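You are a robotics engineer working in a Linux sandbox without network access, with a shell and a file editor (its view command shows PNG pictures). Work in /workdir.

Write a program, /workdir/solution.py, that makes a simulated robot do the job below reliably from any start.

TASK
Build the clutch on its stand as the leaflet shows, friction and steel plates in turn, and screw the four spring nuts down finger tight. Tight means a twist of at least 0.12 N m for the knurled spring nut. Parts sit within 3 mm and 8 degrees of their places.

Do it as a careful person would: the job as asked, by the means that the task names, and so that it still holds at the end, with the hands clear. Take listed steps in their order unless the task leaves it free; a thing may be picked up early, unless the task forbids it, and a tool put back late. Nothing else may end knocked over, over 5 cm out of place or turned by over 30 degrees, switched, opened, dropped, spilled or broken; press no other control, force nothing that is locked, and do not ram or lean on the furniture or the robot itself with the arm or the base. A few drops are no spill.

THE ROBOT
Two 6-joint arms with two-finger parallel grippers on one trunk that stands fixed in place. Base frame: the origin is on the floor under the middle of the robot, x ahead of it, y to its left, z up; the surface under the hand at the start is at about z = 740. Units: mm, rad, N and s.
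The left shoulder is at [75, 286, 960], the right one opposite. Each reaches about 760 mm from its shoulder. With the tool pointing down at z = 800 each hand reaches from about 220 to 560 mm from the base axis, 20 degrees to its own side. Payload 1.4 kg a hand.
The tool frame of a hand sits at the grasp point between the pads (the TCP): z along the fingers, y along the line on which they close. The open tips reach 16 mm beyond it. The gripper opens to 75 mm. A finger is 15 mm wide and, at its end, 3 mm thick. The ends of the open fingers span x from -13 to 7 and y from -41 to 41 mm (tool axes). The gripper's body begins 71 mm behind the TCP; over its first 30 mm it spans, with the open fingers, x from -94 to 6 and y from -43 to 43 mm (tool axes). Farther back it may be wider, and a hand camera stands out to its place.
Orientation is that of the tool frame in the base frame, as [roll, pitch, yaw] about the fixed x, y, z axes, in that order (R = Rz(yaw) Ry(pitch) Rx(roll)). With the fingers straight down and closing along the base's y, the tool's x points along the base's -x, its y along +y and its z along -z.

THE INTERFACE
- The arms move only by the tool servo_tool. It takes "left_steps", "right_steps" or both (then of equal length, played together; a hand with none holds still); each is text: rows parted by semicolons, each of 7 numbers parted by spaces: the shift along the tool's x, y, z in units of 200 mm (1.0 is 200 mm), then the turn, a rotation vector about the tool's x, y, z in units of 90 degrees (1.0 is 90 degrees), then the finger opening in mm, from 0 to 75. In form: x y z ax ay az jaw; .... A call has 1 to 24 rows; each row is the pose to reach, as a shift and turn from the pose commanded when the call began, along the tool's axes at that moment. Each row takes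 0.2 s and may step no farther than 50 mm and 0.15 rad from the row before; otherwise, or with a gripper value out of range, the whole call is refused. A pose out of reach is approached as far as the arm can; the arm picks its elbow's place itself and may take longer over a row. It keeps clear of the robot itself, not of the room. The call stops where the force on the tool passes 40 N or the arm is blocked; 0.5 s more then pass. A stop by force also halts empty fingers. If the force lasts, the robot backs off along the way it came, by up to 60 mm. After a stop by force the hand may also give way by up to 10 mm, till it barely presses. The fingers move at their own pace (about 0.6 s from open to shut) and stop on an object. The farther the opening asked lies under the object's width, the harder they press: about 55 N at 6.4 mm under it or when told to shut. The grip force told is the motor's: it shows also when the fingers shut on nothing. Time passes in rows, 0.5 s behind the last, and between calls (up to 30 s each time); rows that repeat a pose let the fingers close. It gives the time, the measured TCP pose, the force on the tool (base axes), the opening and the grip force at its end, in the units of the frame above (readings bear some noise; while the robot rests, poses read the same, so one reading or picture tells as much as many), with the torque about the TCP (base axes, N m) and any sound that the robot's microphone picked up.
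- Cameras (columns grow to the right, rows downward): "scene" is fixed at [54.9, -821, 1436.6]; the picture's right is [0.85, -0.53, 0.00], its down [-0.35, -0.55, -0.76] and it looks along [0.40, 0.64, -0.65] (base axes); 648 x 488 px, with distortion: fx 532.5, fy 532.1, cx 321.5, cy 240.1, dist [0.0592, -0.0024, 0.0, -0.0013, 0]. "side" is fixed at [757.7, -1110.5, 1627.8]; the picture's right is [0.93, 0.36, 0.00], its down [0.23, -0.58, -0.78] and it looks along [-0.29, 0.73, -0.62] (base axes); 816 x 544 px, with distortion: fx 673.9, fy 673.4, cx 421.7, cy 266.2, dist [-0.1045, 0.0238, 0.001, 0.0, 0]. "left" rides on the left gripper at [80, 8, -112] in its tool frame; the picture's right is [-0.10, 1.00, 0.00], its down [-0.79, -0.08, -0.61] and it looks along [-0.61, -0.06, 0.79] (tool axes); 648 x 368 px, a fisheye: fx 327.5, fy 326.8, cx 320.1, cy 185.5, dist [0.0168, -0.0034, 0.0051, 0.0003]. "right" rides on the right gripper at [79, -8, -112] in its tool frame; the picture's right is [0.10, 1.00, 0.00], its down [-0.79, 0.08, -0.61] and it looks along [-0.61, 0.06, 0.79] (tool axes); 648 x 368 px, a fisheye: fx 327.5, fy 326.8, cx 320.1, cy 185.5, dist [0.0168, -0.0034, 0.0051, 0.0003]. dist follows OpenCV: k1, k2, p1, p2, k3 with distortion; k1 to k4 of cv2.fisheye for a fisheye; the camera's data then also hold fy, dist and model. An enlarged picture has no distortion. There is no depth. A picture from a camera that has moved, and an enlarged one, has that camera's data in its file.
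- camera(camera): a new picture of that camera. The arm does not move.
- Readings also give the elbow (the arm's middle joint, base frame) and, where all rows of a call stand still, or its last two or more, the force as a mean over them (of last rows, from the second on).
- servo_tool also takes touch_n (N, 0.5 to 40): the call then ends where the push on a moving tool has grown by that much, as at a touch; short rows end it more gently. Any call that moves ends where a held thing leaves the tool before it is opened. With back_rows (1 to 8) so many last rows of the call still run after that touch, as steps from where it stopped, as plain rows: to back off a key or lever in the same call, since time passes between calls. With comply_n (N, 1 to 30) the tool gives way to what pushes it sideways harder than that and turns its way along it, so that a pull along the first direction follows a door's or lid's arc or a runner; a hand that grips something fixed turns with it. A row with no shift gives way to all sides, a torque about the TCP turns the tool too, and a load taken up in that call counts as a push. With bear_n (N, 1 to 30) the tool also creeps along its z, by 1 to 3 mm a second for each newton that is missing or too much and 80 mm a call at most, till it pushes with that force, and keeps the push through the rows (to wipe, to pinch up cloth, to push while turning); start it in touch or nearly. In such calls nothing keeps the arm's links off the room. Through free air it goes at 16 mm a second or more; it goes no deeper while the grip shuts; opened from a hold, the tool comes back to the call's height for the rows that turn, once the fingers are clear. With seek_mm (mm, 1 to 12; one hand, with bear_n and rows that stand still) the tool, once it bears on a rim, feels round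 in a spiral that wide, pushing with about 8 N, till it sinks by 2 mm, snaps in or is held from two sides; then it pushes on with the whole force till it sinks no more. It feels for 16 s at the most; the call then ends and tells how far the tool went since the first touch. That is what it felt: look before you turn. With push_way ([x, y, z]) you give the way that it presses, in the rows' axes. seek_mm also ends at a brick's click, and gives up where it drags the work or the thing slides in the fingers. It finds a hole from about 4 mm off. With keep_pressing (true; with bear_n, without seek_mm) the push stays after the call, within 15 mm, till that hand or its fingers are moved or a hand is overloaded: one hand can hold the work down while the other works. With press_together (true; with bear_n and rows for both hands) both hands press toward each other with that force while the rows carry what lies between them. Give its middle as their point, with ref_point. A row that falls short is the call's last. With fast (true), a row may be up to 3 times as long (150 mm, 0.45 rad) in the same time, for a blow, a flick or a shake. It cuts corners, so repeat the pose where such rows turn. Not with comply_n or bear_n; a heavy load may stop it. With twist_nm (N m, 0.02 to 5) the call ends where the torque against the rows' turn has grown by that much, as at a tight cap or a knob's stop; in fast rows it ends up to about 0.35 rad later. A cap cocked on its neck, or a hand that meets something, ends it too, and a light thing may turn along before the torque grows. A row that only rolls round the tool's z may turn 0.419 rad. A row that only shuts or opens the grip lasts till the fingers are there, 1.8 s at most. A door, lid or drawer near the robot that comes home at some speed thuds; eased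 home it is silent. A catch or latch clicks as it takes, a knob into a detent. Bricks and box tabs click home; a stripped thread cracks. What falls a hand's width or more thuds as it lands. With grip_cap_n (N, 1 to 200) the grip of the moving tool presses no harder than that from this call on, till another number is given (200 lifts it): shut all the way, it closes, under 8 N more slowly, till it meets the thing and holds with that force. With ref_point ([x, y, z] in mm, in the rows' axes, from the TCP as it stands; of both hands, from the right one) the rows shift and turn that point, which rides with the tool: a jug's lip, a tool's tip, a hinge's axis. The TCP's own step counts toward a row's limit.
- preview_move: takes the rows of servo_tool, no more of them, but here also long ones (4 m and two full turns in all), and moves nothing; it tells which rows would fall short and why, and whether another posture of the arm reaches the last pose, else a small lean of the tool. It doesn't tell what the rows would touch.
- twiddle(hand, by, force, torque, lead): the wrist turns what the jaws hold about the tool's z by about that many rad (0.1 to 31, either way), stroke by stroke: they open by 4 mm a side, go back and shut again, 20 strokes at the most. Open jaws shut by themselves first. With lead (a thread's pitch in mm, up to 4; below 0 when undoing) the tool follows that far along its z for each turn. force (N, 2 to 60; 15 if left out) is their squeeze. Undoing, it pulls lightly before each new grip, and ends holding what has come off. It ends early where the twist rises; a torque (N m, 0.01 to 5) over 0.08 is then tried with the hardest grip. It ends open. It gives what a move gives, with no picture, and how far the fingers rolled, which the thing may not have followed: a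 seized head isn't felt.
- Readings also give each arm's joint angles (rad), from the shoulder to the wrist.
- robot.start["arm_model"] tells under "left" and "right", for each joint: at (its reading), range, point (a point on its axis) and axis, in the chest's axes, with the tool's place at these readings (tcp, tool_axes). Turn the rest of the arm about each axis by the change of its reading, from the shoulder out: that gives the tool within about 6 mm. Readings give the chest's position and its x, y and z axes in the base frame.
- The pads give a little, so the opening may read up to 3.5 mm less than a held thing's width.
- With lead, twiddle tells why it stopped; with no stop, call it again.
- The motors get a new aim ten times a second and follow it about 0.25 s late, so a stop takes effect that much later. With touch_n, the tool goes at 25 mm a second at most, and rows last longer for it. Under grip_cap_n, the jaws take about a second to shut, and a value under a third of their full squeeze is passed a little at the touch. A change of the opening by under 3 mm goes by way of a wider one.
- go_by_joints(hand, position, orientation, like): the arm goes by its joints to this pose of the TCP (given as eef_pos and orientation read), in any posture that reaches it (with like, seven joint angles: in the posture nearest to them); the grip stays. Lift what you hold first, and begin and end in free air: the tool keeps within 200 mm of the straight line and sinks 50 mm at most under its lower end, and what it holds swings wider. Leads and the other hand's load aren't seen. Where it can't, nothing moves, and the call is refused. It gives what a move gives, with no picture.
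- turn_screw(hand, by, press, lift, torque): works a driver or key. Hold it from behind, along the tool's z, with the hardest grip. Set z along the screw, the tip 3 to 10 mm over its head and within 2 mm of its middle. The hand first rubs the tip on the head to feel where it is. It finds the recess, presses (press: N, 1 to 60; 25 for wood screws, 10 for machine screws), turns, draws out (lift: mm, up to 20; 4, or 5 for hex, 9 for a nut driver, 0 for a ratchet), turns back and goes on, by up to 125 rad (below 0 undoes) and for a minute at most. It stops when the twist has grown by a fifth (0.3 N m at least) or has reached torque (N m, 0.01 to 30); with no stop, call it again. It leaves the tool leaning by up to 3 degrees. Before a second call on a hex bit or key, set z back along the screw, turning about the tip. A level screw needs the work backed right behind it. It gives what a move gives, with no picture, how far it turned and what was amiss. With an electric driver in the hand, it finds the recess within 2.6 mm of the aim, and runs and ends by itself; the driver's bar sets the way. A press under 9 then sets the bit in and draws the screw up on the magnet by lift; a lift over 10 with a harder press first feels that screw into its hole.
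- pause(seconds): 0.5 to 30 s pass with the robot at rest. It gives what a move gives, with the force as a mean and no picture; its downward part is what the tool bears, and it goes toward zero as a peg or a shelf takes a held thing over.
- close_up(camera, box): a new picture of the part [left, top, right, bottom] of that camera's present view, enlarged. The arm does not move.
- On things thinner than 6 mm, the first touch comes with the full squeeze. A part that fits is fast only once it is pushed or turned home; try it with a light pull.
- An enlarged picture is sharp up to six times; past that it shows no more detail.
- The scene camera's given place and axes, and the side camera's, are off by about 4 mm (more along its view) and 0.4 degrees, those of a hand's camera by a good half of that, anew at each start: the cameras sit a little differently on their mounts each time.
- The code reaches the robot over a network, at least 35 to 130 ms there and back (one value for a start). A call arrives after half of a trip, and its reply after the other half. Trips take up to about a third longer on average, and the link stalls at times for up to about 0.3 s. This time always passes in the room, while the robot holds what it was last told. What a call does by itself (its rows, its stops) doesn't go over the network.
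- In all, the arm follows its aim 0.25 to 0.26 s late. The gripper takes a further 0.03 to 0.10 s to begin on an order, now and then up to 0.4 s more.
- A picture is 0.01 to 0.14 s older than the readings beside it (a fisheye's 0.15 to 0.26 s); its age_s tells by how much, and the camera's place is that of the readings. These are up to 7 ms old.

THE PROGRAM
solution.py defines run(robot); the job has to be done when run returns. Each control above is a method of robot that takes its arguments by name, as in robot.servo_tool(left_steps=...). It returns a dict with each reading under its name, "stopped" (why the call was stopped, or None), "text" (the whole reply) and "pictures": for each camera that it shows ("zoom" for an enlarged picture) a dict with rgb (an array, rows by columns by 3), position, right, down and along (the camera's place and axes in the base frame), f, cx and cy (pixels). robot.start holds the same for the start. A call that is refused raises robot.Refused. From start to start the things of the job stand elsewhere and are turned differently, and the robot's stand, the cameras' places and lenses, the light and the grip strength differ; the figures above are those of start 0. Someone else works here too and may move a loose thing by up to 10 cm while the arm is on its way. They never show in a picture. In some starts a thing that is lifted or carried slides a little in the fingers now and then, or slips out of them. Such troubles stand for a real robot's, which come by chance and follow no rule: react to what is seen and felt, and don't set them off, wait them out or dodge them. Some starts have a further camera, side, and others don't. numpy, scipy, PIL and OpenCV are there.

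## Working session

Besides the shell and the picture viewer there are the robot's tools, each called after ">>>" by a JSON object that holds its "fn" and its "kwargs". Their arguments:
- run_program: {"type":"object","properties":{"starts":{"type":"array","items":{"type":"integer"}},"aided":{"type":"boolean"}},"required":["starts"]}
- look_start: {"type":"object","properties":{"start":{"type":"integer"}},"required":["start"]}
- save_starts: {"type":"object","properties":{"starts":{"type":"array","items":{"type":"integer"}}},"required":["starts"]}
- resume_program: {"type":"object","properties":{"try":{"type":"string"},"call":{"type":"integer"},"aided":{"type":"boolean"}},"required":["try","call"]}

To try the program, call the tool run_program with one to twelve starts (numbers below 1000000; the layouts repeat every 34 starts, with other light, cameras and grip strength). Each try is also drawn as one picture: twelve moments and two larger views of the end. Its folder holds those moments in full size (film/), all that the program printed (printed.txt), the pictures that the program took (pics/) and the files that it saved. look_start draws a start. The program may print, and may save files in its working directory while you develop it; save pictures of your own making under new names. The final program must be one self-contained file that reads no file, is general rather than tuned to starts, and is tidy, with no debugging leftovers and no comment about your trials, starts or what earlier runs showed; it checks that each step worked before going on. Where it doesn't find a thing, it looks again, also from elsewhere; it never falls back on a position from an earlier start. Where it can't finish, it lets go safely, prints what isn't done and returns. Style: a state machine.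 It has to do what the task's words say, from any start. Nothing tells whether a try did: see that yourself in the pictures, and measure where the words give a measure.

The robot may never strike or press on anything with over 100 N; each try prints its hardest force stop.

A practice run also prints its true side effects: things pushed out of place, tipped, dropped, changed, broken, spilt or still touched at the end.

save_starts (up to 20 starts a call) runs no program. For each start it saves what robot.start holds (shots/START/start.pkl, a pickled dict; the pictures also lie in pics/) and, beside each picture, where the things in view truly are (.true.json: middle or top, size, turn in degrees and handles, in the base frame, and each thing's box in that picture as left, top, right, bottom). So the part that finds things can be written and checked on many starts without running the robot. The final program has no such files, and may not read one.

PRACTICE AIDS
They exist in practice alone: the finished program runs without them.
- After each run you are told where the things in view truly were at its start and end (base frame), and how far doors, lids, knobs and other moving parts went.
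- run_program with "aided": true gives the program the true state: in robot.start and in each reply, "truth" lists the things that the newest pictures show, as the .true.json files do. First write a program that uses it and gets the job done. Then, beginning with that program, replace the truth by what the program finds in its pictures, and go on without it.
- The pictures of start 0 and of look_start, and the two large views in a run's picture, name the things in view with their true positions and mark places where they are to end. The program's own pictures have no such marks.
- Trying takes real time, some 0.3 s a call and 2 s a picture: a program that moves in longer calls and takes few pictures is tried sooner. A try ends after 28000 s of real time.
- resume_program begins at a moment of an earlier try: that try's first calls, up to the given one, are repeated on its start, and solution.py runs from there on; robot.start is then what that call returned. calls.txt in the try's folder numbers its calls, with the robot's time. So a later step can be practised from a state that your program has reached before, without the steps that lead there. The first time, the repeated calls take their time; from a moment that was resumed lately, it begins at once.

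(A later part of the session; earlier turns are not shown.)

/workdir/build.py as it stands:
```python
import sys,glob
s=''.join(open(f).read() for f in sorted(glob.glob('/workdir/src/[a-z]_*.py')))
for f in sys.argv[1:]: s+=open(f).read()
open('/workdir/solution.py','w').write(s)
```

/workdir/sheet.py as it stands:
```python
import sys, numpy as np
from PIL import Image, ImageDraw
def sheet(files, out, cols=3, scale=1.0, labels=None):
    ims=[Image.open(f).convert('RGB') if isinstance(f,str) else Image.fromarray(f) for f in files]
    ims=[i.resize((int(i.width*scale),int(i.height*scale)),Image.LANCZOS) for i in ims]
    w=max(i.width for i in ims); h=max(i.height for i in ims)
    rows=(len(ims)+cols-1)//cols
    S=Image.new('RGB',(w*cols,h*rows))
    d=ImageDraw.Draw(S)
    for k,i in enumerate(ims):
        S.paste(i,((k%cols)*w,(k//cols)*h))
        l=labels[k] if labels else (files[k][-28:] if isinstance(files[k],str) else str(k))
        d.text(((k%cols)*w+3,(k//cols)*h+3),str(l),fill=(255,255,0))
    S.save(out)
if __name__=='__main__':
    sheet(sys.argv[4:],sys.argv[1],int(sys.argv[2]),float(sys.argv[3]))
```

```bash
cd /workdir; ls; wc -l src/*.py exp/*.py lib.py build.py; nproc; free -g
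```

```text
base.py
build.py
exp
lib.py
mock.py
pics
runs
sheet.py
shots
solution.py
src
start0
tr.py
v
   129 src/a_geometry.py
   185 src/b_shapes.py
   174 src/c_vision.py
   196 src/d_arm.py
   145 src/e_room.py
    59 src/f_plan.py
   104 src/g_rig.py
    12 exp/a1.py
    34 exp/a2.py
    12 exp/a3.py
    10 exp/a4.py
    20 exp/a5.py
    17 exp/a6.py
    47 exp/a7.py
    27 exp/a8.py
    22 exp/a9.py
    12 exp/b1.py
    23 exp/b2.py
    27 exp/b3.py
    19 exp/b4.py
    15 exp/b5.py
    14 exp/b6.py
    30 exp/b7.py
    25 exp/b8.py
    11 exp/c1.py
    43 exp/c2.py
    18 exp/c3.py
    11 exp/c4.py
    30 exp/c5.py
     9 exp/c6.py
    30 exp/c7.py
    11 exp/c8.py
     4 exp/c9.py
    77 exp/core0.py
    37 exp/dev.py
    89 exp/g1.py
    23 exp/g2.py
    28 exp/g3.py
    47 exp/h1.py
   138 exp/h2.py
    28 exp/h3.py
    49 exp/h4.py
    27 exp/k1.py
    27 exp/shapes0.py
    11 exp/t1.py
    12 exp/t2.py
    77 exp/vis0.py
    45 lib.py
     4 build.py
  2244 total
2
               total        used        free      shared  buff/cache   available
Mem:               3           0           3           0           0           3
Swap:              0           0           0
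```

```bash
cd /workdir; cat src/a_geometry.py src/b_shapes.py
```

```text
import cv2
import numpy as np
from numpy.linalg import inv, norm
from scipy.optimize import least_squares
from scipy.spatial import ConvexHull
from scipy.spatial.transform import Rotation

# ---------------------------------------------------------------------------
# Geometry. Lengths are in mm; poses are 4 x 4 matrices in the base frame.
# ---------------------------------------------------------------------------

DEG = np.pi / 180
EX, EY, EZ = np.eye(3)


def unit(v):
    return v / np.maximum(norm(v, axis=-1, keepdims=True), 1e-12)


def rot(vector):
    return Rotation.from_rotvec(np.array(vector, float)).as_matrix()


def rotvec(R):
    return Rotation.from_matrix(np.array(R)).as_rotvec()


def pose(place=(0, 0, 0), R=np.eye(3)):
    T = np.eye(4)
    T[:3, :3], T[:3, 3] = R, place
    return T


def spin(degrees):
    return pose(R=rot(EZ * degrees * DEG))


def raised(T, height):
    return pose(EZ * height) @ T


def carry(T, points):
    return np.asarray(points, float) @ T[:3, :3].T + T[:3, 3]


def nudged(T, step):
    """T shifted by step[:3] and turned about its own origin by step[3:]."""
    return pose(T[:3, 3] + step[:3], rot(step[3:]) @ T[:3, :3])


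def step_to(A, B):
    """The step that nudges A into B."""
    return np.r_[B[:3, 3] - A[:3, 3], rotvec(B[:3, :3] @ A[:3, :3].T)]


def yaw_of(T):
    return np.arctan2(T[1, 0] - T[0, 1], T[0, 0] + T[1, 1]) / DEG


def tilt_of(T):
    return np.arccos(np.clip(T[2, 2], -1, 1)) / DEG


def wrap(angle, period=360):
    return (angle + period / 2) % period - period / 2


def hand_pose(place, yaw=0, tilt=0, lean=0):
    """Fingers down; tilt swings the tips away from the camera, about the closing line."""
    R = rot(EZ * yaw * DEG) @ rot(-EY * tilt * DEG) @ rot(EX * lean * DEG)
    return pose(place, R @ np.diag([-1.0, 1, -1]))


class Chain:
    """Kinematics of one arm, for many joint vectors at once."""

    JOINTS = [0, 1, 3, 4, 5, 6]

    def __init__(self, model, chest):
        self.zero = np.array(model["at"])[self.JOINTS]
        self.low, self.high = np.array(model["range"])[self.JOINTS].T
        self.points = np.array(model["point"])[self.JOINTS] + chest
        self.axes = unit(np.array(model["axis"])[self.JOINTS])
        self.home = pose(np.array(model["tcp"]) + chest, rot(rotvec(np.array(model["tool_axes"]).T)))
        self.twists = np.zeros((6, 4, 4))
        for twist, axis, point in zip(self.twists, self.axes, self.points):
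            twist[:3, :3] = np.cross(np.eye(3), axis)
            twist[:3, 3] = np.cross(point, axis)

    def frames(self, q):
        """Tool poses, and a point and the direction of each joint's axis."""
        turn = (np.atleast_2d(q) - self.zero)[..., None, None]
        links = np.eye(4) + np.sin(turn) * self.twists + (1 - np.cos(turn)) * (self.twists @ self.twists)
        for j in range(1, 6):
            links[:, j] = links[:, j - 1] @ links[:, j]
        points = np.einsum("njab,jb->nja", links[..., :3, :3], self.points) + links[..., :3, 3]
        axes = np.einsum("njab,jb->nja", links[..., :3, :3], self.axes)
        return links[:, 5] @ self.home, points, axes

    def tool(self, q):
        T = self.frames(q)[0]
        return T if np.ndim(q) > 1 else T[0]

    def guess(self, targets):
        wrist = targets[:, :3, 3] - 190 * targets[:, :3, 2] - self.points[0]
        q = np.tile([0, 0.6, 1.2, 1.3, np.pi / 2, 0], (len(targets), 1))
        q[:, 0] = np.arctan2(wrist[:, 1], wrist[:, 0])
        heading = np.arctan2(-targets[:, 0, 1], targets[:, 1, 1])
        q[:, 5] = np.clip(wrap(q[:, 0] - heading, 2 * np.pi), self.low[5], self.high[5])
        return q

    def solve(self, targets, seed=None):
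        """Joint vectors for the tool poses, and which of them reach their pose."""
        q = self.guess(targets) if seed is None else np.array(np.broadcast_to(seed, (len(targets), 6)))
        todo = np.arange(len(q))
        for _ in range(40):
            T, points, axes = self.frames(q[todo])
            turn = rotvec(targets[todo, :3, :3] @ T[:, :3, :3].transpose(0, 2, 1))
            error = np.c_[targets[todo, :3, 3] - T[:, :3, 3], 200 * turn]
            J = np.concatenate([np.cross(axes, T[:, None, :3, 3] - points), 200 * axes], 2)
            step = np.linalg.solve(J @ J.transpose(0, 2, 1) + 9 * np.eye(6), J @ error[..., None])[..., 0]
            step /= np.maximum(1, np.abs(step).max(1, keepdims=True) / 0.35)
            q[todo] = np.clip(q[todo] + step, self.low, self.high)
            todo = todo[np.abs(error).max(1) > 0.02]
            if not len(todo):
                break
        reached = np.ones(len(q), bool)
        reached[todo] = False
        return q, reached


# ---------------------------------------------------------------------------
# Shapes: what each thing looks like, as rings and convex blocks about its z.
# ---------------------------------------------------------------------------

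def ring(inner, outer, bottom, top, x=0, y=0):
    return x, y, inner, outer, bottom, top


def tube(inner, outer, bottom, top, chamfer, countersink):
    """Two rings that make one with its outer and inner rims broken."""
    low = max(chamfer, countersink)
    return [ring(inner, outer, bottom + low, top - low), ring(inner + countersink, outer - chamfer, bottom, top)]


def block(*layers):
    """Corners of a convex block from its rectangles (z, x from, x to, half width in y)."""
    return np.array([(x, y, z) for z, x0, x1, w in layers for x in (x0, x1) for y in (-w, w)], float)


def around(count, corners, first=0):
    return [carry(spin(first + 360 * k / count), corners) for k in range(count)]


class Shape:
    """Gives the edges that an eye sees of a solid, and tells what the solid hides."""

    SKIN = 0.15

    def __init__(self, rings=(), blocks=(), circles=(), lines=(), spacing=2.0):
        self.rings, self.spacing = np.array(rings, float).reshape(-1, 6), spacing
        circles, lines, faces = list(circles), list(lines), []
        for x, y, inner, outer, bottom, top in self.rings:
            circles += [(x, y, r, z) for r in (inner, outer) if r for z in (bottom, top)]
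        for corners in blocks:
            hull = ConvexHull(corners)
            faces.append(np.unique(hull.equations.round(5), axis=0))
            for i, j in np.ndindex(hull.neighbors.shape):
                k = hull.neighbors[i, j]
                if k > i and hull.equations[i, :3] @ hull.equations[k, :3] < 0.97:
                    lines.append(corners[np.delete(hull.simplices[i], j)])
        most = max(map(len, faces), default=1)
        self.faces = np.array([np.resize(f, (most, 4)) for f in faces]).reshape(-1, most, 4)
        pieces = [self.circle(*c) for c in circles] + [self.line(*ends) for ends in lines]
        self.creases = np.vstack(pieces)

    def circle(self, x, y, radius, z):
        a = np.linspace(0, 2 * np.pi, int(2 * np.pi * radius / self.spacing) + 4, endpoint=False)
        c, s, o = np.cos(a), np.sin(a), 0 * a
        return np.c_[x + radius * c, y + radius * s, z + o, -s, c, o]

    def line(self, a, b):
        a, b = np.array(a, float), np.array(b, float)
        count = int(round(norm(b - a) / self.spacing))
        along = (np.arange(count)[:, None] + 0.5) / max(count, 1)
        return np.c_[a + along * (b - a), np.tile(unit(b - a), (count, 1))]

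    def edges(self, eye):
        """Points and tangents of the edges in view of the eye, in the shape's frame."""
        pieces = [self.creases]
        for x, y, _, radius, bottom, top in self.rings:
            dx, dy = eye[:2] - (x, y)
            if np.hypot(dx, dy) > 1.05 * radius:
                for side in (-1, 1):
                    a = np.arctan2(dy, dx) + side * np.arccos(radius / np.hypot(dx, dy))
                    foot = x + radius * np.cos(a), y + radius * np.sin(a)
                    pieces.append(self.line((*foot, bottom), (*foot, top)))
        edges = np.vstack(pieces)
        edges = edges[~self.hides(eye, edges[:, :3])]
        return edges[:, :3], edges[:, 3:]

    def hides(self, eye, points, skin=SKIN):
        """Which points the solid, shrunk by skin, hides from the eye."""
        way = eye - points + 1e-7
        x, y, inner, outer, bottom, top = self.rings.T[..., None]
        px, py, flat = points[:, 0] - x, points[:, 1] - y, (way[:, :2] ** 2).sum(1)
        nearest = -(px * way[:, 0] + py * way[:, 1]) / flat
        miss = px ** 2 + py ** 2 - nearest ** 2 * flat
        wall = np.sqrt(np.maximum((outer - skin) ** 2 - miss, 0) / flat)
        bore = np.sqrt(np.maximum((inner > 0) * (inner + skin) ** 2 - miss, 0) / flat)
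        a, b = (bottom + skin - points[:, 2]) / way[:, 2], (top - skin - points[:, 2]) / way[:, 2]
        enter = np.maximum(np.maximum(np.minimum(a, b), nearest - wall), 0)
        leave = np.minimum(np.minimum(np.maximum(a, b), nearest + wall), 1)
        hidden = ((leave > enter) & ((enter < nearest - bore) | (leave > nearest + bore))).any(0)
        if len(self.faces):
            rate = self.faces[..., :3] @ way.T
            cross = -(self.faces[..., :3] @ points.T + self.faces[..., 3:] + skin) / rate
            enter = np.where(rate < 0, cross, 0).max(1)
            hidden |= (np.where(rate > 0, cross, 1).min(1) > np.maximum(enter, 0)).any(0)
        return hidden


def finger_shape():
    """The finger on the tool's +y side as the hand camera sees it, with its pad at y = 0."""
    layers = [(15.5, -2.25, 6, 2.55), (13, -7.25, 6.5, 2.75), (0, -19, 6.5, 5), (-12, -25.5, 6.5, 7),
              (-30, -38.5, 6.5, 14.5), (-48, -50.5, 6.5, 22)]
    corners = [np.array([(x, y, z) for x in (x0, x1) for y in (0, t)], float) for z, x0, x1, t in layers]
    pairs = list(zip(corners, corners[1:]))
    shape = Shape(blocks=[np.vstack(pair) for pair in pairs], spacing=1)
    lines = [(a[3], b[3]) for a, b in pairs] + [(a[0], b[0]) for a, b in pairs[:4]]
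    lines += [corners[0][ends] for ends in ([2, 3], [0, 2], [0, 1])]
    shape.creases = np.vstack([shape.line(*ends) for ends in lines])
    return shape


def basket_shape():
    def half(side):
        layers = (8.1, 0, 0), (26.5, 0, 0), (29, 2.5, 1.5)
        return np.array([(x, side * y, z) for z, cut, thin in layers for x, y in (
            (51.4 + thin, 0), (55.15, 0), (49.7 + thin + cut / 5, 13.4 - cut), (53.15 + cut / 5, 14.1 - cut))])
    rivets = [(33.1 * np.cos(a), 33.1 * np.sin(a), 4, 8.6) for a in np.arange(8) * np.pi / 4]
    return Shape([ring(13.5, 58.8, 0, 5.3), ring(13.5, 16, 5.3, 18.3), ring(16, 54.9, 5.3, 8.1)],
                 around(8, half(1), 22.5) + around(8, half(-1), 22.5), rivets, spacing=2.5)


def hub_shape():
    posts = [ring(0, *size, *post) for post in POSTS for size in ((4.5, 16.5, 40.75), (3, 42.25, 52.25))]
    teeth = around(12, block((3.75, 33, 38.3, 3.75), (14.75, 33, 38.3, 3.75), (18.5, 33, 35, 0.3)))
    square = around(4, [(6.5, -6.5, 16.5), (6.5, 6.5, 16.5)])
    return Shape([ring(0, 49.75, 0, 3.75), ring(32, 34, 3.75, 18.5), ring(0, 32, 3.75, 16.5)] + posts,
                 teeth, lines=square, spacing=2.5)


def pressure_plate_shape():
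    return Shape([ring(9, 49.2, 0, 7), ring(14.9, 17.4, 7, 16.9), ring(9, 14.9, 7, 12.1)],
                 around(4, block((7, 30.1, 46.4, 1.25), (8.2, 30.1, 46.4, 1.25))),
                 [(*post, 5.3, 7) for post in POSTS])


class Kind:
    """A sort of part. Its origin is the middle of its underside.

    period: the turn in degrees after which it looks alike, 0 if it is round.
    bulk: rings that enclose it. grip: the width there, the height of the pinch, and how
    far the fingertips reach below the pinch.
    """

    def __init__(self, name, shape, period, grip, bulk=None):
        self.name, self.shape, self.period = name, shape, period
        self.width, self.pinch, self.reach = grip
        self.bulk = shape.rings if bulk is None else np.array(bulk, float)
        self.radius, self.height = self.bulk[:, 3].max(), self.bulk[:, 5].max()
        self.large = self.radius > 30


POSTS = [(18.75, 18.75), (18.75, -18.75), (-18.75, 18.75), (-18.75, -18.75)]
FINGER = finger_shape()
PALM = Shape(blocks=[block((-100, -94, 10, 75), (-53, -94, 10, 75))])
STAND = Shape(
    [ring(0, 20.8, 0, 10), ring(0, 8.4, 10, 29.7)],
    [block((-12, -60.65, 60.65, 60.65), (0, -59.85, 59.85, 59.85)),
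     block((29.7, -5.9, 5.9, 5.9), (38.6, -5.9, 5.9, 5.9), (42.5, -3.1, 3.1, 3.1))],
    spacing=3)
BUSH = Kind("bush", Shape(tube(8.9, 12.06, 0, 18.1, 1, 0.7), spacing=1), 0, (24, 11, 6))
BASKET = Kind("basket", basket_shape(), 45, (32, 14, 5),
              [ring(0, 58.5, 0, 9), ring(0, 16, 0, 18.3), ring(51, 55.2, 0, 29)])
WASHER = Kind("thrust washer", Shape([ring(9, 16, 0, 1.9)], spacing=1), 0, (32, 1, 4))
HUB = Kind("hub", hub_shape(), 90, (62, 34, 9),
           [ring(0, 49.75, 0, 3.75), ring(0, 38.3, 0, 18.5)]
           + [ring(0, radius, 0, top, *post) for post in POSTS for radius, top in ((4.5, 41), (3, 52.5))])
FRICTION_PLATE = Kind(
    "friction plate", Shape([ring(39.8, 49.5, 0, 3)], around(8, block((0.7, 48.5, 54.9, 6), (2.5, 48.5, 54.9, 6)))),
    45, (9.75, 1.5, 4.5), [ring(39.8, 55, 0, 3)])
STEEL_PLATE = Kind(
    "steel plate", Shape([ring(39.4, 49.4, 0, 1.6)], around(12, block((0, 36.2, 39.7, 4.7), (1.6, 36.2, 39.7, 4.7)), 15)),
    30, (13.2, 0.8, 4.2), [ring(36.3, 49.5, 0, 2)])
PRESSURE_PLATE = Kind("pressure plate", pressure_plate_shape(), 90, (35, 13, 5),
                      [ring(0, 49.5, 0, 8), ring(0, 17.5, 0, 17)])
BEARING = Kind(
    "release bearing",
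    Shape(tube(6.05, 14, 0, 8, 0.35, 0.4), circles=[(0, 0, r, z) for r in (8.25, 12) for z in (0, 8)], spacing=1),
    0, (28, 6, 3.5))
SPRING = Kind("spring", Shape([ring(5.45, 7.3, 0.7, 19.3)], spacing=0.8), 0, (14.6, 14, 5.5), [ring(0, 7.3, 0, 20)])
NUT = Kind("spring nut", Shape(tube(2.6, 8, 0, 11.8, 0.6, 0.6), spacing=0.8), 0, (16, 7.5, 5))
PIN = Kind("lifter pin", Shape([ring(0, 5.65, 0, 10.2), ring(0, 9, 10.2, 18.3)], spacing=0.8), 0, (18, 15, 4))


def alone(shape):
    return [(shape, np.eye(4))]


def fingers(opening):
    side = pose(EY * opening / 2)
    return [(FINGER, side), (FINGER, np.diag([1.0, -1, 1, 1]) @ side)]
```

```bash
cd /workdir; cat src/c_vision.py
```

```text
# ---------------------------------------------------------------------------
# Vision: fitting shapes to the edges in a picture.
# ---------------------------------------------------------------------------

def eye_of(picture):
    axes = np.array([picture["right"], picture["down"], picture["along"]], float).T
    return pose(picture["position"], rot(rotvec(axes)))


class View:
    """An undistorted picture and the pose of its camera.

    blockers are solids that stand in the way, roughly known; neighbours are known exactly.
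    """

    def __init__(self, picture, eye, blockers=()):
        self.eye, self.blockers, self.neighbours = eye, list(blockers), []
        self.f, self.centre = picture["f"], np.array([picture["cx"], picture["cy"]])
        self.rgb = cv2.GaussianBlur(picture["rgb"].astype(np.float32), (0, 0), 0.8)
        self.tone = 8 * np.sqrt(self.rgb + 6)
        self.size = np.array(self.rgb.shape[1::-1])

    def project(self, points):
        local = (np.atleast_2d(points) - self.eye[:3, 3]) @ self.eye[:3, :3]
        return self.f * local[:, :2] / np.maximum(local[:, 2:], 1e-3) + self.centre

    def rays(self, pixels):
        flat = (np.atleast_2d(pixels) - self.centre) / self.f
        return np.c_[flat, np.ones(len(flat))] @ self.eye[:3, :3].T

    def at_height(self, pixels, z):
        rays = self.rays(pixels)
        return self.eye[:3, 3] + rays * (z - self.eye[2, 3]) / np.minimum(rays[:, 2:], -1e-3)

    def scale(self, point):
        """Pixels to the mm at a point."""
        return self.f / max((point - self.eye[:3, 3]) @ self.eye[:3, 2], 1)

    def inside(self, pixels, margin=4):
        return ((pixels > margin) & (pixels < self.size - 1 - margin)).all(1)

    def shows(self, points, others=()):
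        seen = self.inside(self.project(points))
        for solids, skin in ((self.blockers, -1.2), (self.neighbours + list(others), Shape.SKIN)):
            for shape, T in solids:
                back = inv(T)
                seen[seen] = ~shape.hides(carry(back, self.eye[:3, 3]), carry(back, points[seen]), skin)
        return seen

    def sample(self, image, pixels):
        pixels = pixels.astype(np.float32)
        return cv2.remap(image, pixels[..., 0], pixels[..., 1], cv2.INTER_LINEAR, borderMode=cv2.BORDER_REPLICATE)

    def outline(self, body, T):
        """Edges in view of a body (shapes with their poses in its frame) at T: points, pixels, normals."""
        solids = [(shape, T @ local) for shape, local in body]
        points, ahead = [], []
        for k, (shape, place) in enumerate(solids):
            edge, tangent = shape.edges(carry(inv(place), self.eye[:3, 3]))
            seen = self.shows(carry(place, edge), solids[:k] + solids[k + 1:])
            points.append(carry(place, edge[seen]))
            ahead.append(carry(place, edge[seen] + 0.01 * tangent[seen]))
        points, ahead = np.vstack(points), np.vstack(ahead)
        pixels = self.project(points)
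        along = unit(self.project(ahead) - pixels)
        return points, pixels, np.c_[along[:, 1], -along[:, 0]]

    def nearest_edges(self, pixels, normals, reach):
        """Along each normal: the offset of the likeliest edge, and its strength."""
        span = int(np.ceil(reach)) + 2
        steps = np.arange(-span, span + 1)
        line = pixels[:, None] + steps[:, None] * normals[:, None]
        aside = 1.5 * normals[:, None, ::-1] * (1, -1)
        profile = sum(self.sample(self.tone, line + k * aside) for k in (-1, 0, 1)) / 3
        slope = norm(profile[:, 2:] - profile[:, :-2], axis=2)
        a, b, c = slope[:, :-2], slope[:, 1:-1], slope[:, 2:]
        strength = b / (b + 12) * ((b >= a) & (b >= c) & (b > 2.5))
        best = (strength * np.exp(-1.5 * (steps[2:-2] / reach) ** 2)).argmax(1)
        a, b, c, strength = (m[np.arange(len(best)), best] for m in (a, b, c, strength))
        return steps[2:-2][best] + 0.5 * (a - c) / np.minimum(a - 2 * b + c, -1e-6) * (strength > 0), strength

    def edge_maps(self, shrink):
        """For eight directions, how strong an edge runs near each pixel of the shrunken picture."""
        small = cv2.resize(self.tone, None, fx=1 / shrink, fy=1 / shrink, interpolation=cv2.INTER_AREA)
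        gx, gy = cv2.Sobel(small, -1, 1, 0) / 4, cv2.Sobel(small, -1, 0, 1) / 4
        maps = np.array([norm(np.cos(a) * gx + np.sin(a) * gy, axis=2) for a in np.arange(8) * np.pi / 8])
        maps = np.maximum(maps - 0.7 * np.roll(maps, 4, 0) - 1, 0)
        return np.array([cv2.GaussianBlur(m / (m + 12), (0, 0), 0.9) for m in maps], np.float32)


class Fit:
    """A pose found in a picture; match tells how well the shape's edges are borne out."""

    def __init__(self, T, match=0.0, count=0, information=None):
        self.T, self.match, self.count, self.information = T, match, count, information


def refine(views, body, T, expected, doubt, reaches=(8, 5, 3, 2, 2)):
    """Draws the body's edges onto the pictures' edges. doubt: mm along and degrees about x, y, z."""
    prior = np.diag(1 / (np.array(doubt, float) * [1, 1, 1, DEG, DEG, DEG]) ** 2)
    for reach in reaches:
        found = []
        for view in views:
            points, pixels, normals = view.outline(body, T)
            if len(points):
                offset, strength = view.nearest_edges(pixels, normals, reach)
                found.append((view, carry(inv(T), points), pixels + offset[:, None] * normals, normals, strength))
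        strength = np.concatenate([f[4] for f in found] + [[]])
        if len(strength) < 12:
            return Fit(T)
        for width in np.maximum(0.7, reach * np.array([0.7, 0.5, 0.4, 0.3])):
            errors, rows = [], []
            for view, local, goal, normals, _ in found:
                points = carry(T, local)
                pixels = view.project(points)
                depth = (points - view.eye[:3, 3]) @ view.eye[:3, 2]
                pull = np.c_[view.f * normals, -(normals * (pixels - view.centre)).sum(1)] @ view.eye[:3, :3].T
                pull /= depth[:, None]
                errors.append(((pixels - goal) * normals).sum(1))
                rows.append(np.c_[pull, np.cross(points - T[:3, 3], pull)])
            error, J = np.concatenate(errors), np.vstack(rows)
            weight = strength / (1 + (error / width) ** 2) ** 2 * min(1, 150 / len(error)) / width ** 2
            information = J.T @ (J * weight[:, None])
            pull = J.T @ (weight * error) + prior @ step_to(expected, T)
            T = nudged(T, -np.linalg.solve(information + prior, pull))
    return Fit(T, float(np.mean(strength * np.exp(-0.5 * error ** 2))), len(error), information)


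def scan(view, body, guesses, span, grain, peaks=1):
    """Slides each guess over the picture by up to span mm, in steps of grain mm; best first."""
    scale = view.scale(guesses[0][:3, 3])
    shrink = max(1.0, grain * scale)
    reach = int(np.ceil(span * scale / shrink))
    maps = np.pad(view.edge_maps(shrink), ((0, 0), (reach + 1,) * 2, (reach + 1,) * 2))
    windows = np.lib.stride_tricks.sliding_window_view(maps, (2 * reach + 1,) * 2, (1, 2))
    results = []
    for T in guesses:
        _, pixels, normals = view.outline(body, T)
        if len(pixels) < 12:
            continue
        some = slice(None, None, len(pixels) // 400 + 1)
        u, v = np.round((pixels[some] + 0.5) / shrink + 0.5).astype(int).T
        direction = np.round(np.arctan2(normals[some, 1], normals[some, 0]) * 8 / np.pi).astype(int) % 8
        score = windows[direction, v, u].mean(0)
        for _ in range(peaks):
            row, column = np.unravel_index(score.argmax(), score.shape)
            middle = view.project(T[:3, 3]) + shrink * np.array([column - reach, row - reach])
            place = view.eye[:3, 3] + view.rays(middle)[0] * view.f / view.scale(T[:3, 3])
            results.append(Fit(pose(place, T[:3, :3]), score.max(), len(pixels)))
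            score[max(row - 2, 0):row + 3, max(column - 2, 0):column + 3] = 0
    return sorted(results, key=lambda fit: -fit.match)


def best_of(fits):
    return max(fits, key=lambda fit: fit.match)


def locate(view, body, expected, doubt, span, turns=(0,), grain=0.8, tries=5):
    """Finds a body within span mm across the line of sight, and within its doubt in depth."""
    sight = unit(expected[:3, 3] - view.eye[:3, 3])
    depths = np.arange(-(doubt[2] // 1.5), doubt[2] // 1.5 + 1) * 2.5
    guesses = [pose(sight * depth) @ expected @ spin(turn) for depth in depths for turn in turns]
    starts = [fit.T for fit in scan(view, body, guesses, span, grain, 2)[:tries]] or [expected]
    fit = best_of(refine([view], body, T, pose(expected[:3, 3], T[:3, :3]), doubt, (7, 4, 2.5)) for T in starts)
    return refine([view], body, fit.T, expected @ spin(yaw_of(inv(expected) @ fit.T)), doubt, (3, 2, 2))


def polish(view, body, T, expected, doubt, depths=(-4, -2, 0, 2, 4)):
    """The best of the fits that begin at several depths along the line of sight."""
    sight = unit(T[:3, 3] - view.eye[:3, 3])
    fits = [refine([view], body, pose(sight * depth) @ T, expected, doubt, (8, 5, 3, 2)) for depth in depths]
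    return refine([view], body, best_of(fits).T, expected, doubt, (3, 2, 2))
```

```bash
cd /workdir; cat src/d_arm.py src/e_room.py
```

```text
# ---------------------------------------------------------------------------
# One arm: soft joints with friction, read at the motors, and a camera on the hand.
# ---------------------------------------------------------------------------

class Trouble(Exception):
    """A step did not work out."""


class Arm:
    FRICTION = np.array([0.33, 0.9, 0.8, 0.7, 0.45, 0.4]) * DEG  # how far each joint trails its aim
    QUIVER = np.array([0.35, 0.9, -0.75, 0.6, 0.45, 0.4]) * DEG  # a wobble that frees the joints of it
    BACKLASH = np.array([0.14, 0, 0, 0, 0, 0.08]) * DEG          # how far each link trails its motor
    SWING = 2, 2, 1.7, 1.4, 1.1, 0.7, 0
    WIDE = 140, 0, 507, 367

    def __init__(self, robot, side):
        start = robot.start
        self.robot, self.side = robot, side
        self.chain = Chain(start["arm_model"][side], np.array(start["chest position"]))
        self.q = self.chain.zero
        self.play, self.sag = np.zeros(6), np.zeros(6)
        self.read(start)
        self.aim = self.q.copy()
        self.jaw = float(np.clip(self.opening, 0, 75))
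        self.offsets, self.shift = np.zeros(6), np.zeros(3)
        picture = start["pictures"].get(side) or robot.camera(camera=side)["pictures"][side]
        self.mount = inv(self.chain.tool(self.q)) @ eye_of(picture)
        self.lens = picture["f"], np.array([picture["cx"], picture["cy"]]), np.array(picture["rgb"].shape[1::-1])

    def read(self, reply):
        R = Rotation.from_euler("xyz", reply[self.side + "_orientation"]).as_matrix()
        rough = np.array(reply[self.side + "_joint angles"])[Chain.JOINTS]
        q, reached = self.chain.solve(pose(reply[self.side + "_eef_pos"], R)[None], rough)
        q = q[0] if reached[0] and np.abs(q[0] - rough).max() < DEG else rough
        self.play = np.clip(self.play - (q - self.q), -self.BACKLASH, self.BACKLASH)
        self.q = q
        self.opening = reply[self.side + "_opening"]
        self.squeeze = reply[self.side + "_gripper_force"]
        self.force = np.array(reply[self.side + "_ft_force"])
        self.torque = np.array(reply[self.side + "_ft_torque"])

    @property
    def links(self):
        return self.q + self.play

    @property
    def tool(self):
        return self.tool_at(self.links)

    def tool_at(self, links):
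        return pose(self.shift) @ self.chain.tool(links + self.offsets)

    def bearing(self, point):
        """The yaw at which the hand points from the arm's base to the point."""
        dx, dy = point[:2] - self.chain.points[0, :2]
        return np.arctan2(dy, dx) / DEG

    def solve(self, targets, seed=None):
        """Link angles that bring the true tool to the targets, and the degrees to spare at the limits."""
        targets = pose(-self.shift) @ np.array(targets).reshape(-1, 4, 4)
        q, reached = self.chain.solve(targets, None if seed is None else seed + self.offsets)
        q -= self.offsets
        elbow = self.chain.frames(q)[1][:, 1:4]
        bend = np.arccos((unit(elbow[:, 1] - elbow[:, 0]) * unit(elbow[:, 2] - elbow[:, 1])).sum(1).clip(-1, 1))
        spare = np.minimum(np.minimum(q - self.chain.low, self.chain.high - q).min(1) / DEG - 3, bend / DEG - 22)
        return q, np.where(reached, spare, -90)

    def angles_for(self, targets):
        for seed in (self.links, None):
            q, spare = self.solve(targets, seed)
            if spare.min() > -2:
                return q
        raise Trouble("a pose is out of reach")

    def send(self, aims, jaws=None, **options):
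        """Plays joint aims as rows, splitting steps that are too long. Tells why it stopped, if it did."""
        jaws = np.broadcast_to(self.jaw if jaws is None else np.clip(jaws, 0, 75), len(aims))
        limit = np.array([47, 0.14]) * (3 if options.get("fast") else 1)
        rows, last = [], self.aim
        for aim, jaw in zip(aims, jaws):
            count = 1
            while True:
                piece = np.linspace(last, aim, count + 1)
                T = self.chain.tool(piece)
                step = inv(T[:-1]) @ T[1:]
                length = max(norm(step[:, :3, 3], axis=1).max() / limit[0],
                             norm(rotvec(step[:, :3, :3]), axis=1).max() / limit[1])
                if length <= 1:
                    break
                count = max(count + 1, int(count * length))
            rows += [(q, jaw) for q in piece[1:]]
            last = aim
        for first in range(0, len(rows), 24):
            batch = rows[first:first + 24]
            steps = inv(self.chain.tool(self.aim)) @ self.chain.tool(np.array([q for q, _ in batch]))
            numbers = np.c_[steps[:, :3, 3] / 200, rotvec(steps[:, :3, :3]) / (np.pi / 2), [j for _, j in batch]]
            text = "; ".join(" ".join("%.6f" % x for x in row) for row in numbers)
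            reply = self.robot.servo_tool(**{self.side + "_steps": text}, **options)
            self.read(reply)
            self.aim, self.jaw = batch[-1]
            stopped = reply["stopped"] or ("out of reach" in reply["text"] and "out of reach")
            if stopped:
                self.aim = self.q.copy()
                return stopped
        return None

    def move(self, aims, jaws=None, **options):
        stopped = self.send(aims, jaws, **options)
        if stopped:
            raise Trouble(stopped)

    def grip(self, jaw, **options):
        self.move([self.aim] * 2, jaw, **options)

    def line(self, target, count):
        """Link angles along the straight line to target."""
        start = self.tool
        return self.angles_for([nudged(start, step_to(start, target) * k / count) for k in range(1, count + 1)])

    def rush(self, path, jaw=None):
        """Goes along the link angles to within a few mm, aiming beyond each by the joints' friction."""
        path = np.array(path)
        ways = np.clip(np.diff(np.vstack([self.links, path]), axis=0) / (0.5 * DEG), -1, 1)
        self.move(np.repeat(path + self.sag + ways * self.FRICTION, 2, axis=0), jaw)

    def quiver(self, path, jaw=None):
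        """Goes along the link angles, one to a row, with a wobble that dies away at the end."""
        swing = np.r_[np.full(len(path), self.SWING[0]), self.SWING]
        swing[-2::-2] *= -1
        path = np.vstack([path] + [path[-1]] * len(self.SWING))
        self.move(path + self.sag + swing[:, None] * self.QUIVER, jaw)
        self.play = np.zeros(6)

    def glide(self, target, jaw=None, pace=10):
        """Goes straight toward target, and tells how far from it the tool came to rest."""
        self.quiver(self.line(target, int(np.clip(norm(target[:3, 3] - self.tool[:3, 3]) / pace + 1, 1, 16))), jaw)
        return self.tool[:3, 3] - target[:3, 3]

    def settle(self, target, within=(0.8, 1.0), jaw=None, tries=4, gain=0.6):
        """Comes to within so many mm, level and in height, of a target in free air."""
        goal = self.angles_for([target])[0]
        for _ in range(tries):
            long_way = norm(target[:3, 3] - self.tool[:3, 3]) > 8
            miss = self.glide(target, jaw)
            if norm(miss) > 50:
                raise Trouble("something is in the hand's way")
            self.aim = self.aim - (0.9 if norm(miss) > 5 else 0.25 if long_way else gain) * (goal - self.links)
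            if norm(miss[:2]) < within[0] and abs(miss[2]) < within[1]:
                break
        return miss

    def nodded(self, links, height):
        """The link angles after the shoulder alone has raised the tool by height."""
        reach = norm(self.tool_at(links)[:2, 3] - self.chain.points[0, :2]) - 20
        return links - np.eye(6)[1] * height / reach

    def dip(self, depth, slack=True):
        """Lowers the tool by the shoulder alone, so that friction holds the other joints where they are."""
        before = self.tool[2, 3]
        first = self.aim + np.eye(6)[1] * self.FRICTION[1] * slack
        self.move(np.linspace(first, self.nodded(first, -depth), 5))
        return before - self.tool[2, 3]

    def bear(self, force, **options):
        """Presses straight down. Tells how far the tool sank."""
        before = self.tool
        way = self.chain.tool(self.q)[:3, :3].T @ -EZ
        self.send([self.aim] * 2, bear_n=force, push_way=[float(x) for x in way], **options)
        self.aim = self.q + self.sag
        return before[2, 3] - self.tool[2, 3]

    def look(self, point=None, radius=None):
        """An enlarged picture of the ball about point, or of the middle of the camera's view."""
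        tool = self.tool
        eye, box = tool @ self.mount, self.WIDE
        if point is not None:
            f, centre, size = self.lens
            local = carry(inv(eye), point)
            middle = centre + f * np.arctan2(norm(local[:2]), local[2]) * unit(local[:2])
            half = np.clip(f * np.arctan(radius / norm(local)), 54, size[1] / 2 - 1)
            middle = np.clip(middle, half, size - 1 - half)
            box = np.r_[middle - half, middle + half]
        picture = self.robot.close_up(camera=self.side, box=[int(x) for x in box])["pictures"]["zoom"]
        return View(picture, eye, [(shape, tool @ T) for shape, T in fingers(self.opening) + alone(PALM)])

    def find_fingers(self):
        """Learns from the open fingers' outline how the camera sits on the hand."""
        view = self.look()
        view.eye, view.blockers, body = self.mount, [], fingers(75)
        rough = scan(view, body, [np.eye(4)], 7, 0.5)[0]
        fit = refine([view], body, rough.T, np.eye(4), [3, 3, 3, 0.3, 0.3, 0.3], (6, 4, 3, 2, 2))
        if fit.match > 0.4:
            self.mount = inv(fit.T) @ self.mount
        return fit.match > 0.4


# ---------------------------------------------------------------------------
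# The room: what stands where, and how much space it leaves the hand.
# ---------------------------------------------------------------------------

BLADE = np.array([(6.5, -60), (6, 15.5), (-4, 15.5), (-94, -42)])  # a finger's outline in the tool's x and z


def pinch_point(tilt, reach):
    """The middle of the pads, in the tool's frame, at reach above their lowest point."""
    height = BLADE @ -np.array([np.sin(tilt * DEG), np.cos(tilt * DEG)])
    low = height.argmin()
    sides = [np.arange(low, -1, -1), np.arange(low, len(BLADE))]
    x, z = np.mean([[np.interp(height[low] + reach, height[side], BLADE[side, k]) for k in (0, 1)]
                    for side in sides], axis=0)
    return np.array([x, 0, z])


def hand_points(opening):
    """Points on the fingers, the gripper's body and the camera, in the tool's frame."""
    along = np.array([0, 0.04, 0.08, 0.13, 0.2, 0.28, 0.36, 0.45, 0.55, 0.7, 0.85, 1])[:, None]
    x, z = np.vstack([BLADE[1] + along * (BLADE[0] - BLADE[1]), BLADE[2] + along * (BLADE[3] - BLADE[2]),
                      np.c_[np.zeros(7), np.linspace(15.5, -44, 7)]]).T
    back = np.interp(-z, [-15.5, 0, 12, 30, 48], [2.6, 5, 7, 14.5, 22])
    blades = [np.c_[x, side * (opening / 2 + y) + 0 * x, z] for side in (-1, 1) for y in (0, back)]
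    body = [(x, y, z) for x in (-94, -44, 8) for y in (-60, -30, 0, 30, 60) for z in (-55, -100)]
    camera = [(x, y, z) for x, z in ((50, -95), (80, -100), (102, -118), (95, -135)) for y in (-30, -10, 10, 30)]
    wrist = [(-44 + 45 * np.cos(a), 45 * np.sin(a), z) for a in np.arange(6) * np.pi / 3 for z in (-150, -240)]
    return np.vstack(blades + [body, camera, wrist])


class Part:
    def __init__(self, kind, T):
        self.kind, self.T = kind, T
        self.misses = []

    @property
    def middle(self):
        return carry(self.T, EZ * self.kind.height / 2)

    @property
    def upright(self):
        return tilt_of(self.T) < 10

    def skin(self):
        """Points on the part's outside, in its own frame."""
        a = np.arange(12) * np.pi / 6
        return np.vstack([np.c_[x + r * np.cos(a), y + r * np.sin(a), z + 0 * a]
                          for x, y, _, r, *ends in self.kind.bulk[:2] for z in ends])

    def rings(self):
        if self.upright:
            rings = self.kind.bulk.copy()
            rings[:, :2] = carry(self.T, rings[:, :3] * (1, 1, 0))[:, :2]
            rings[:, 4:] += self.T[2, 3]
            return rings
        points = carry(self.T, self.skin())
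        radius = norm((points - self.middle)[:, :2], axis=1).max()
        return np.array([ring(0, 0.85 * radius, points[:, 2].min(), points[:, 2].max(), *self.middle[:2])])


class Room:
    """The bench, measured from the stand, and the parts: loose ones, and those built onto the stand."""

    BOARD, TABLE = -16, -26  # heights below the top of the stand's base
    BODY = 174, 480, 945      # the arms' controller keeps the hands out of this box about the trunk

    def __init__(self, stand):
        self.stand = stand
        self.board, self.leaflet = np.array([150.0, 800, -900, 900]), 800.0
        self.loose, self.built, self.bumps, self.rails = [], [], [], []

    def shift(self, stand):
        """Takes a new measurement of the stand, and what is built on it along."""
        for part in self.built:
            part.T = stand @ inv(self.stand) @ part.T
        self.stand = stand

    def floor(self, point):
        x0, x1, y0, y1 = self.board
        on_board = x0 < point[0] < x1 and y0 < point[1] < y1
        return self.stand[2, 3] + (self.BOARD if on_board else self.TABLE)

    def clearance(self, points, without=(), lifted=0.0):
        """For each set of points, the least distance to the things in the room."""
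        x, y, z = np.moveaxis(points, -1, 0)
        sx, sy, sz = self.stand[:3, 3]
        x0, x1, y0, y1 = self.board

        def gap(aside, above):
            return np.hypot(np.maximum(aside, 0), np.maximum(above, 0)) + np.minimum(np.maximum(aside, above), 0)

        gaps = [z - sz - self.TABLE + lifted,
                gap(np.maximum.reduce([x0 - x, x - x1, y0 - y, y - y1]), z - sz - self.BOARD) + lifted,
                gap(np.maximum(abs(x - sx), abs(y - sy)) - 61, z - sz),
                gap(np.maximum(self.leaflet + 0.34 * (z - sz - self.TABLE) - x, abs(y - sy) - 260), z - sz - 300),
                gap(np.minimum(y - y0 + 150, y1 + 40 - y), z - sz - 90),
                gap(np.maximum(x - self.BODY[0], abs(y) - self.BODY[1]), z - self.BODY[2]) + 4]
        gaps += [gap(np.maximum(abs(x - cx) - 50, abs(abs(y - cy) - 26) - 3.5), z - top) for cx, cy, top in self.rails]
        rings = [[ring(0, 20.8, 0, sz + 10, sx, sy), ring(0, 8.4, 0, sz + 42.5, sx, sy)] + self.bumps]
        rings += [part.rings() for part in self.loose + self.built if part not in without]
        least = np.minimum.reduce(gaps)
        for cx, cy, inner, outer, _, top in np.vstack(rings):
            near = (z < top + 30) & (abs(x - cx) < outer + 30) & (abs(y - cy) < outer + 30)
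            radius = np.hypot(x[near] - cx, y[near] - cy)
            aside = np.maximum(radius - outer, inner - radius if inner else -np.inf)
            least[near] = np.minimum(least[near], gap(aside, z[near] - top))
        return least.min(-1)

    def space(self, poses, points, **options):
        """The clearance of points that ride with the tool, at each of the poses."""
        poses = np.array(poses).reshape(-1, 4, 4)
        return self.clearance(points @ poses[:, :3, :3].transpose(0, 2, 1) + poses[:, None, :3, 3], **options)

    def route(self, arm, goal, points, without=()):
        """Link angles that lead the arm to the pose goal, as low as leaves it clear of the room."""
        start, end = arm.tool, arm.angles_for([goal])[0]
        needed = min(22, self.space([start, goal], points, without=without).min() - 1)
        best = -np.inf, None
        for rise in (0, 20, 45, 75, 110, 150, 200):
            height = min(start[2, 3], goal[2, 3]) + rise
            path = [arm.links] + [q for T in (start, goal) for q in self.above(arm, T, height)] + [end]
            fine = np.vstack([np.linspace(a, b, int(np.abs(b - a).max() / (1.5 * DEG)) + 2)
                              for a, b in zip(path, path[1:])])
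            poses = arm.tool_at(fine)
            away = np.minimum(*(norm(poses[:, :3, 3] - T[:3, 3], axis=1) for T in (start, goal)))
            spare = (self.space(poses, points, without=without) - np.minimum(needed + away / 4, 22)).min()
            if spare >= 0:
                return path[1:]
            if spare > best[0]:
                best = spare, path[1:]
        if best[0] < -12:
            raise Trouble("no clear way for the arm")
        return best[1]

    @staticmethod
    def above(arm, T, height):
        """The link angles, if any, for a pose that high over T, drawn in or out as far as reach demands."""
        if height < T[2, 3] + 5:
            return []
        outward = carry(spin(arm.bearing(T[:3, 3])), EX)
        lift = EZ * (height - T[2, 3])
        q, spare = arm.solve([pose(lift + outward * d) @ T for d in (0, -15, 15, -30, 30, -50, -80, -120)])
        return list(q[spare > 0][:1])
```

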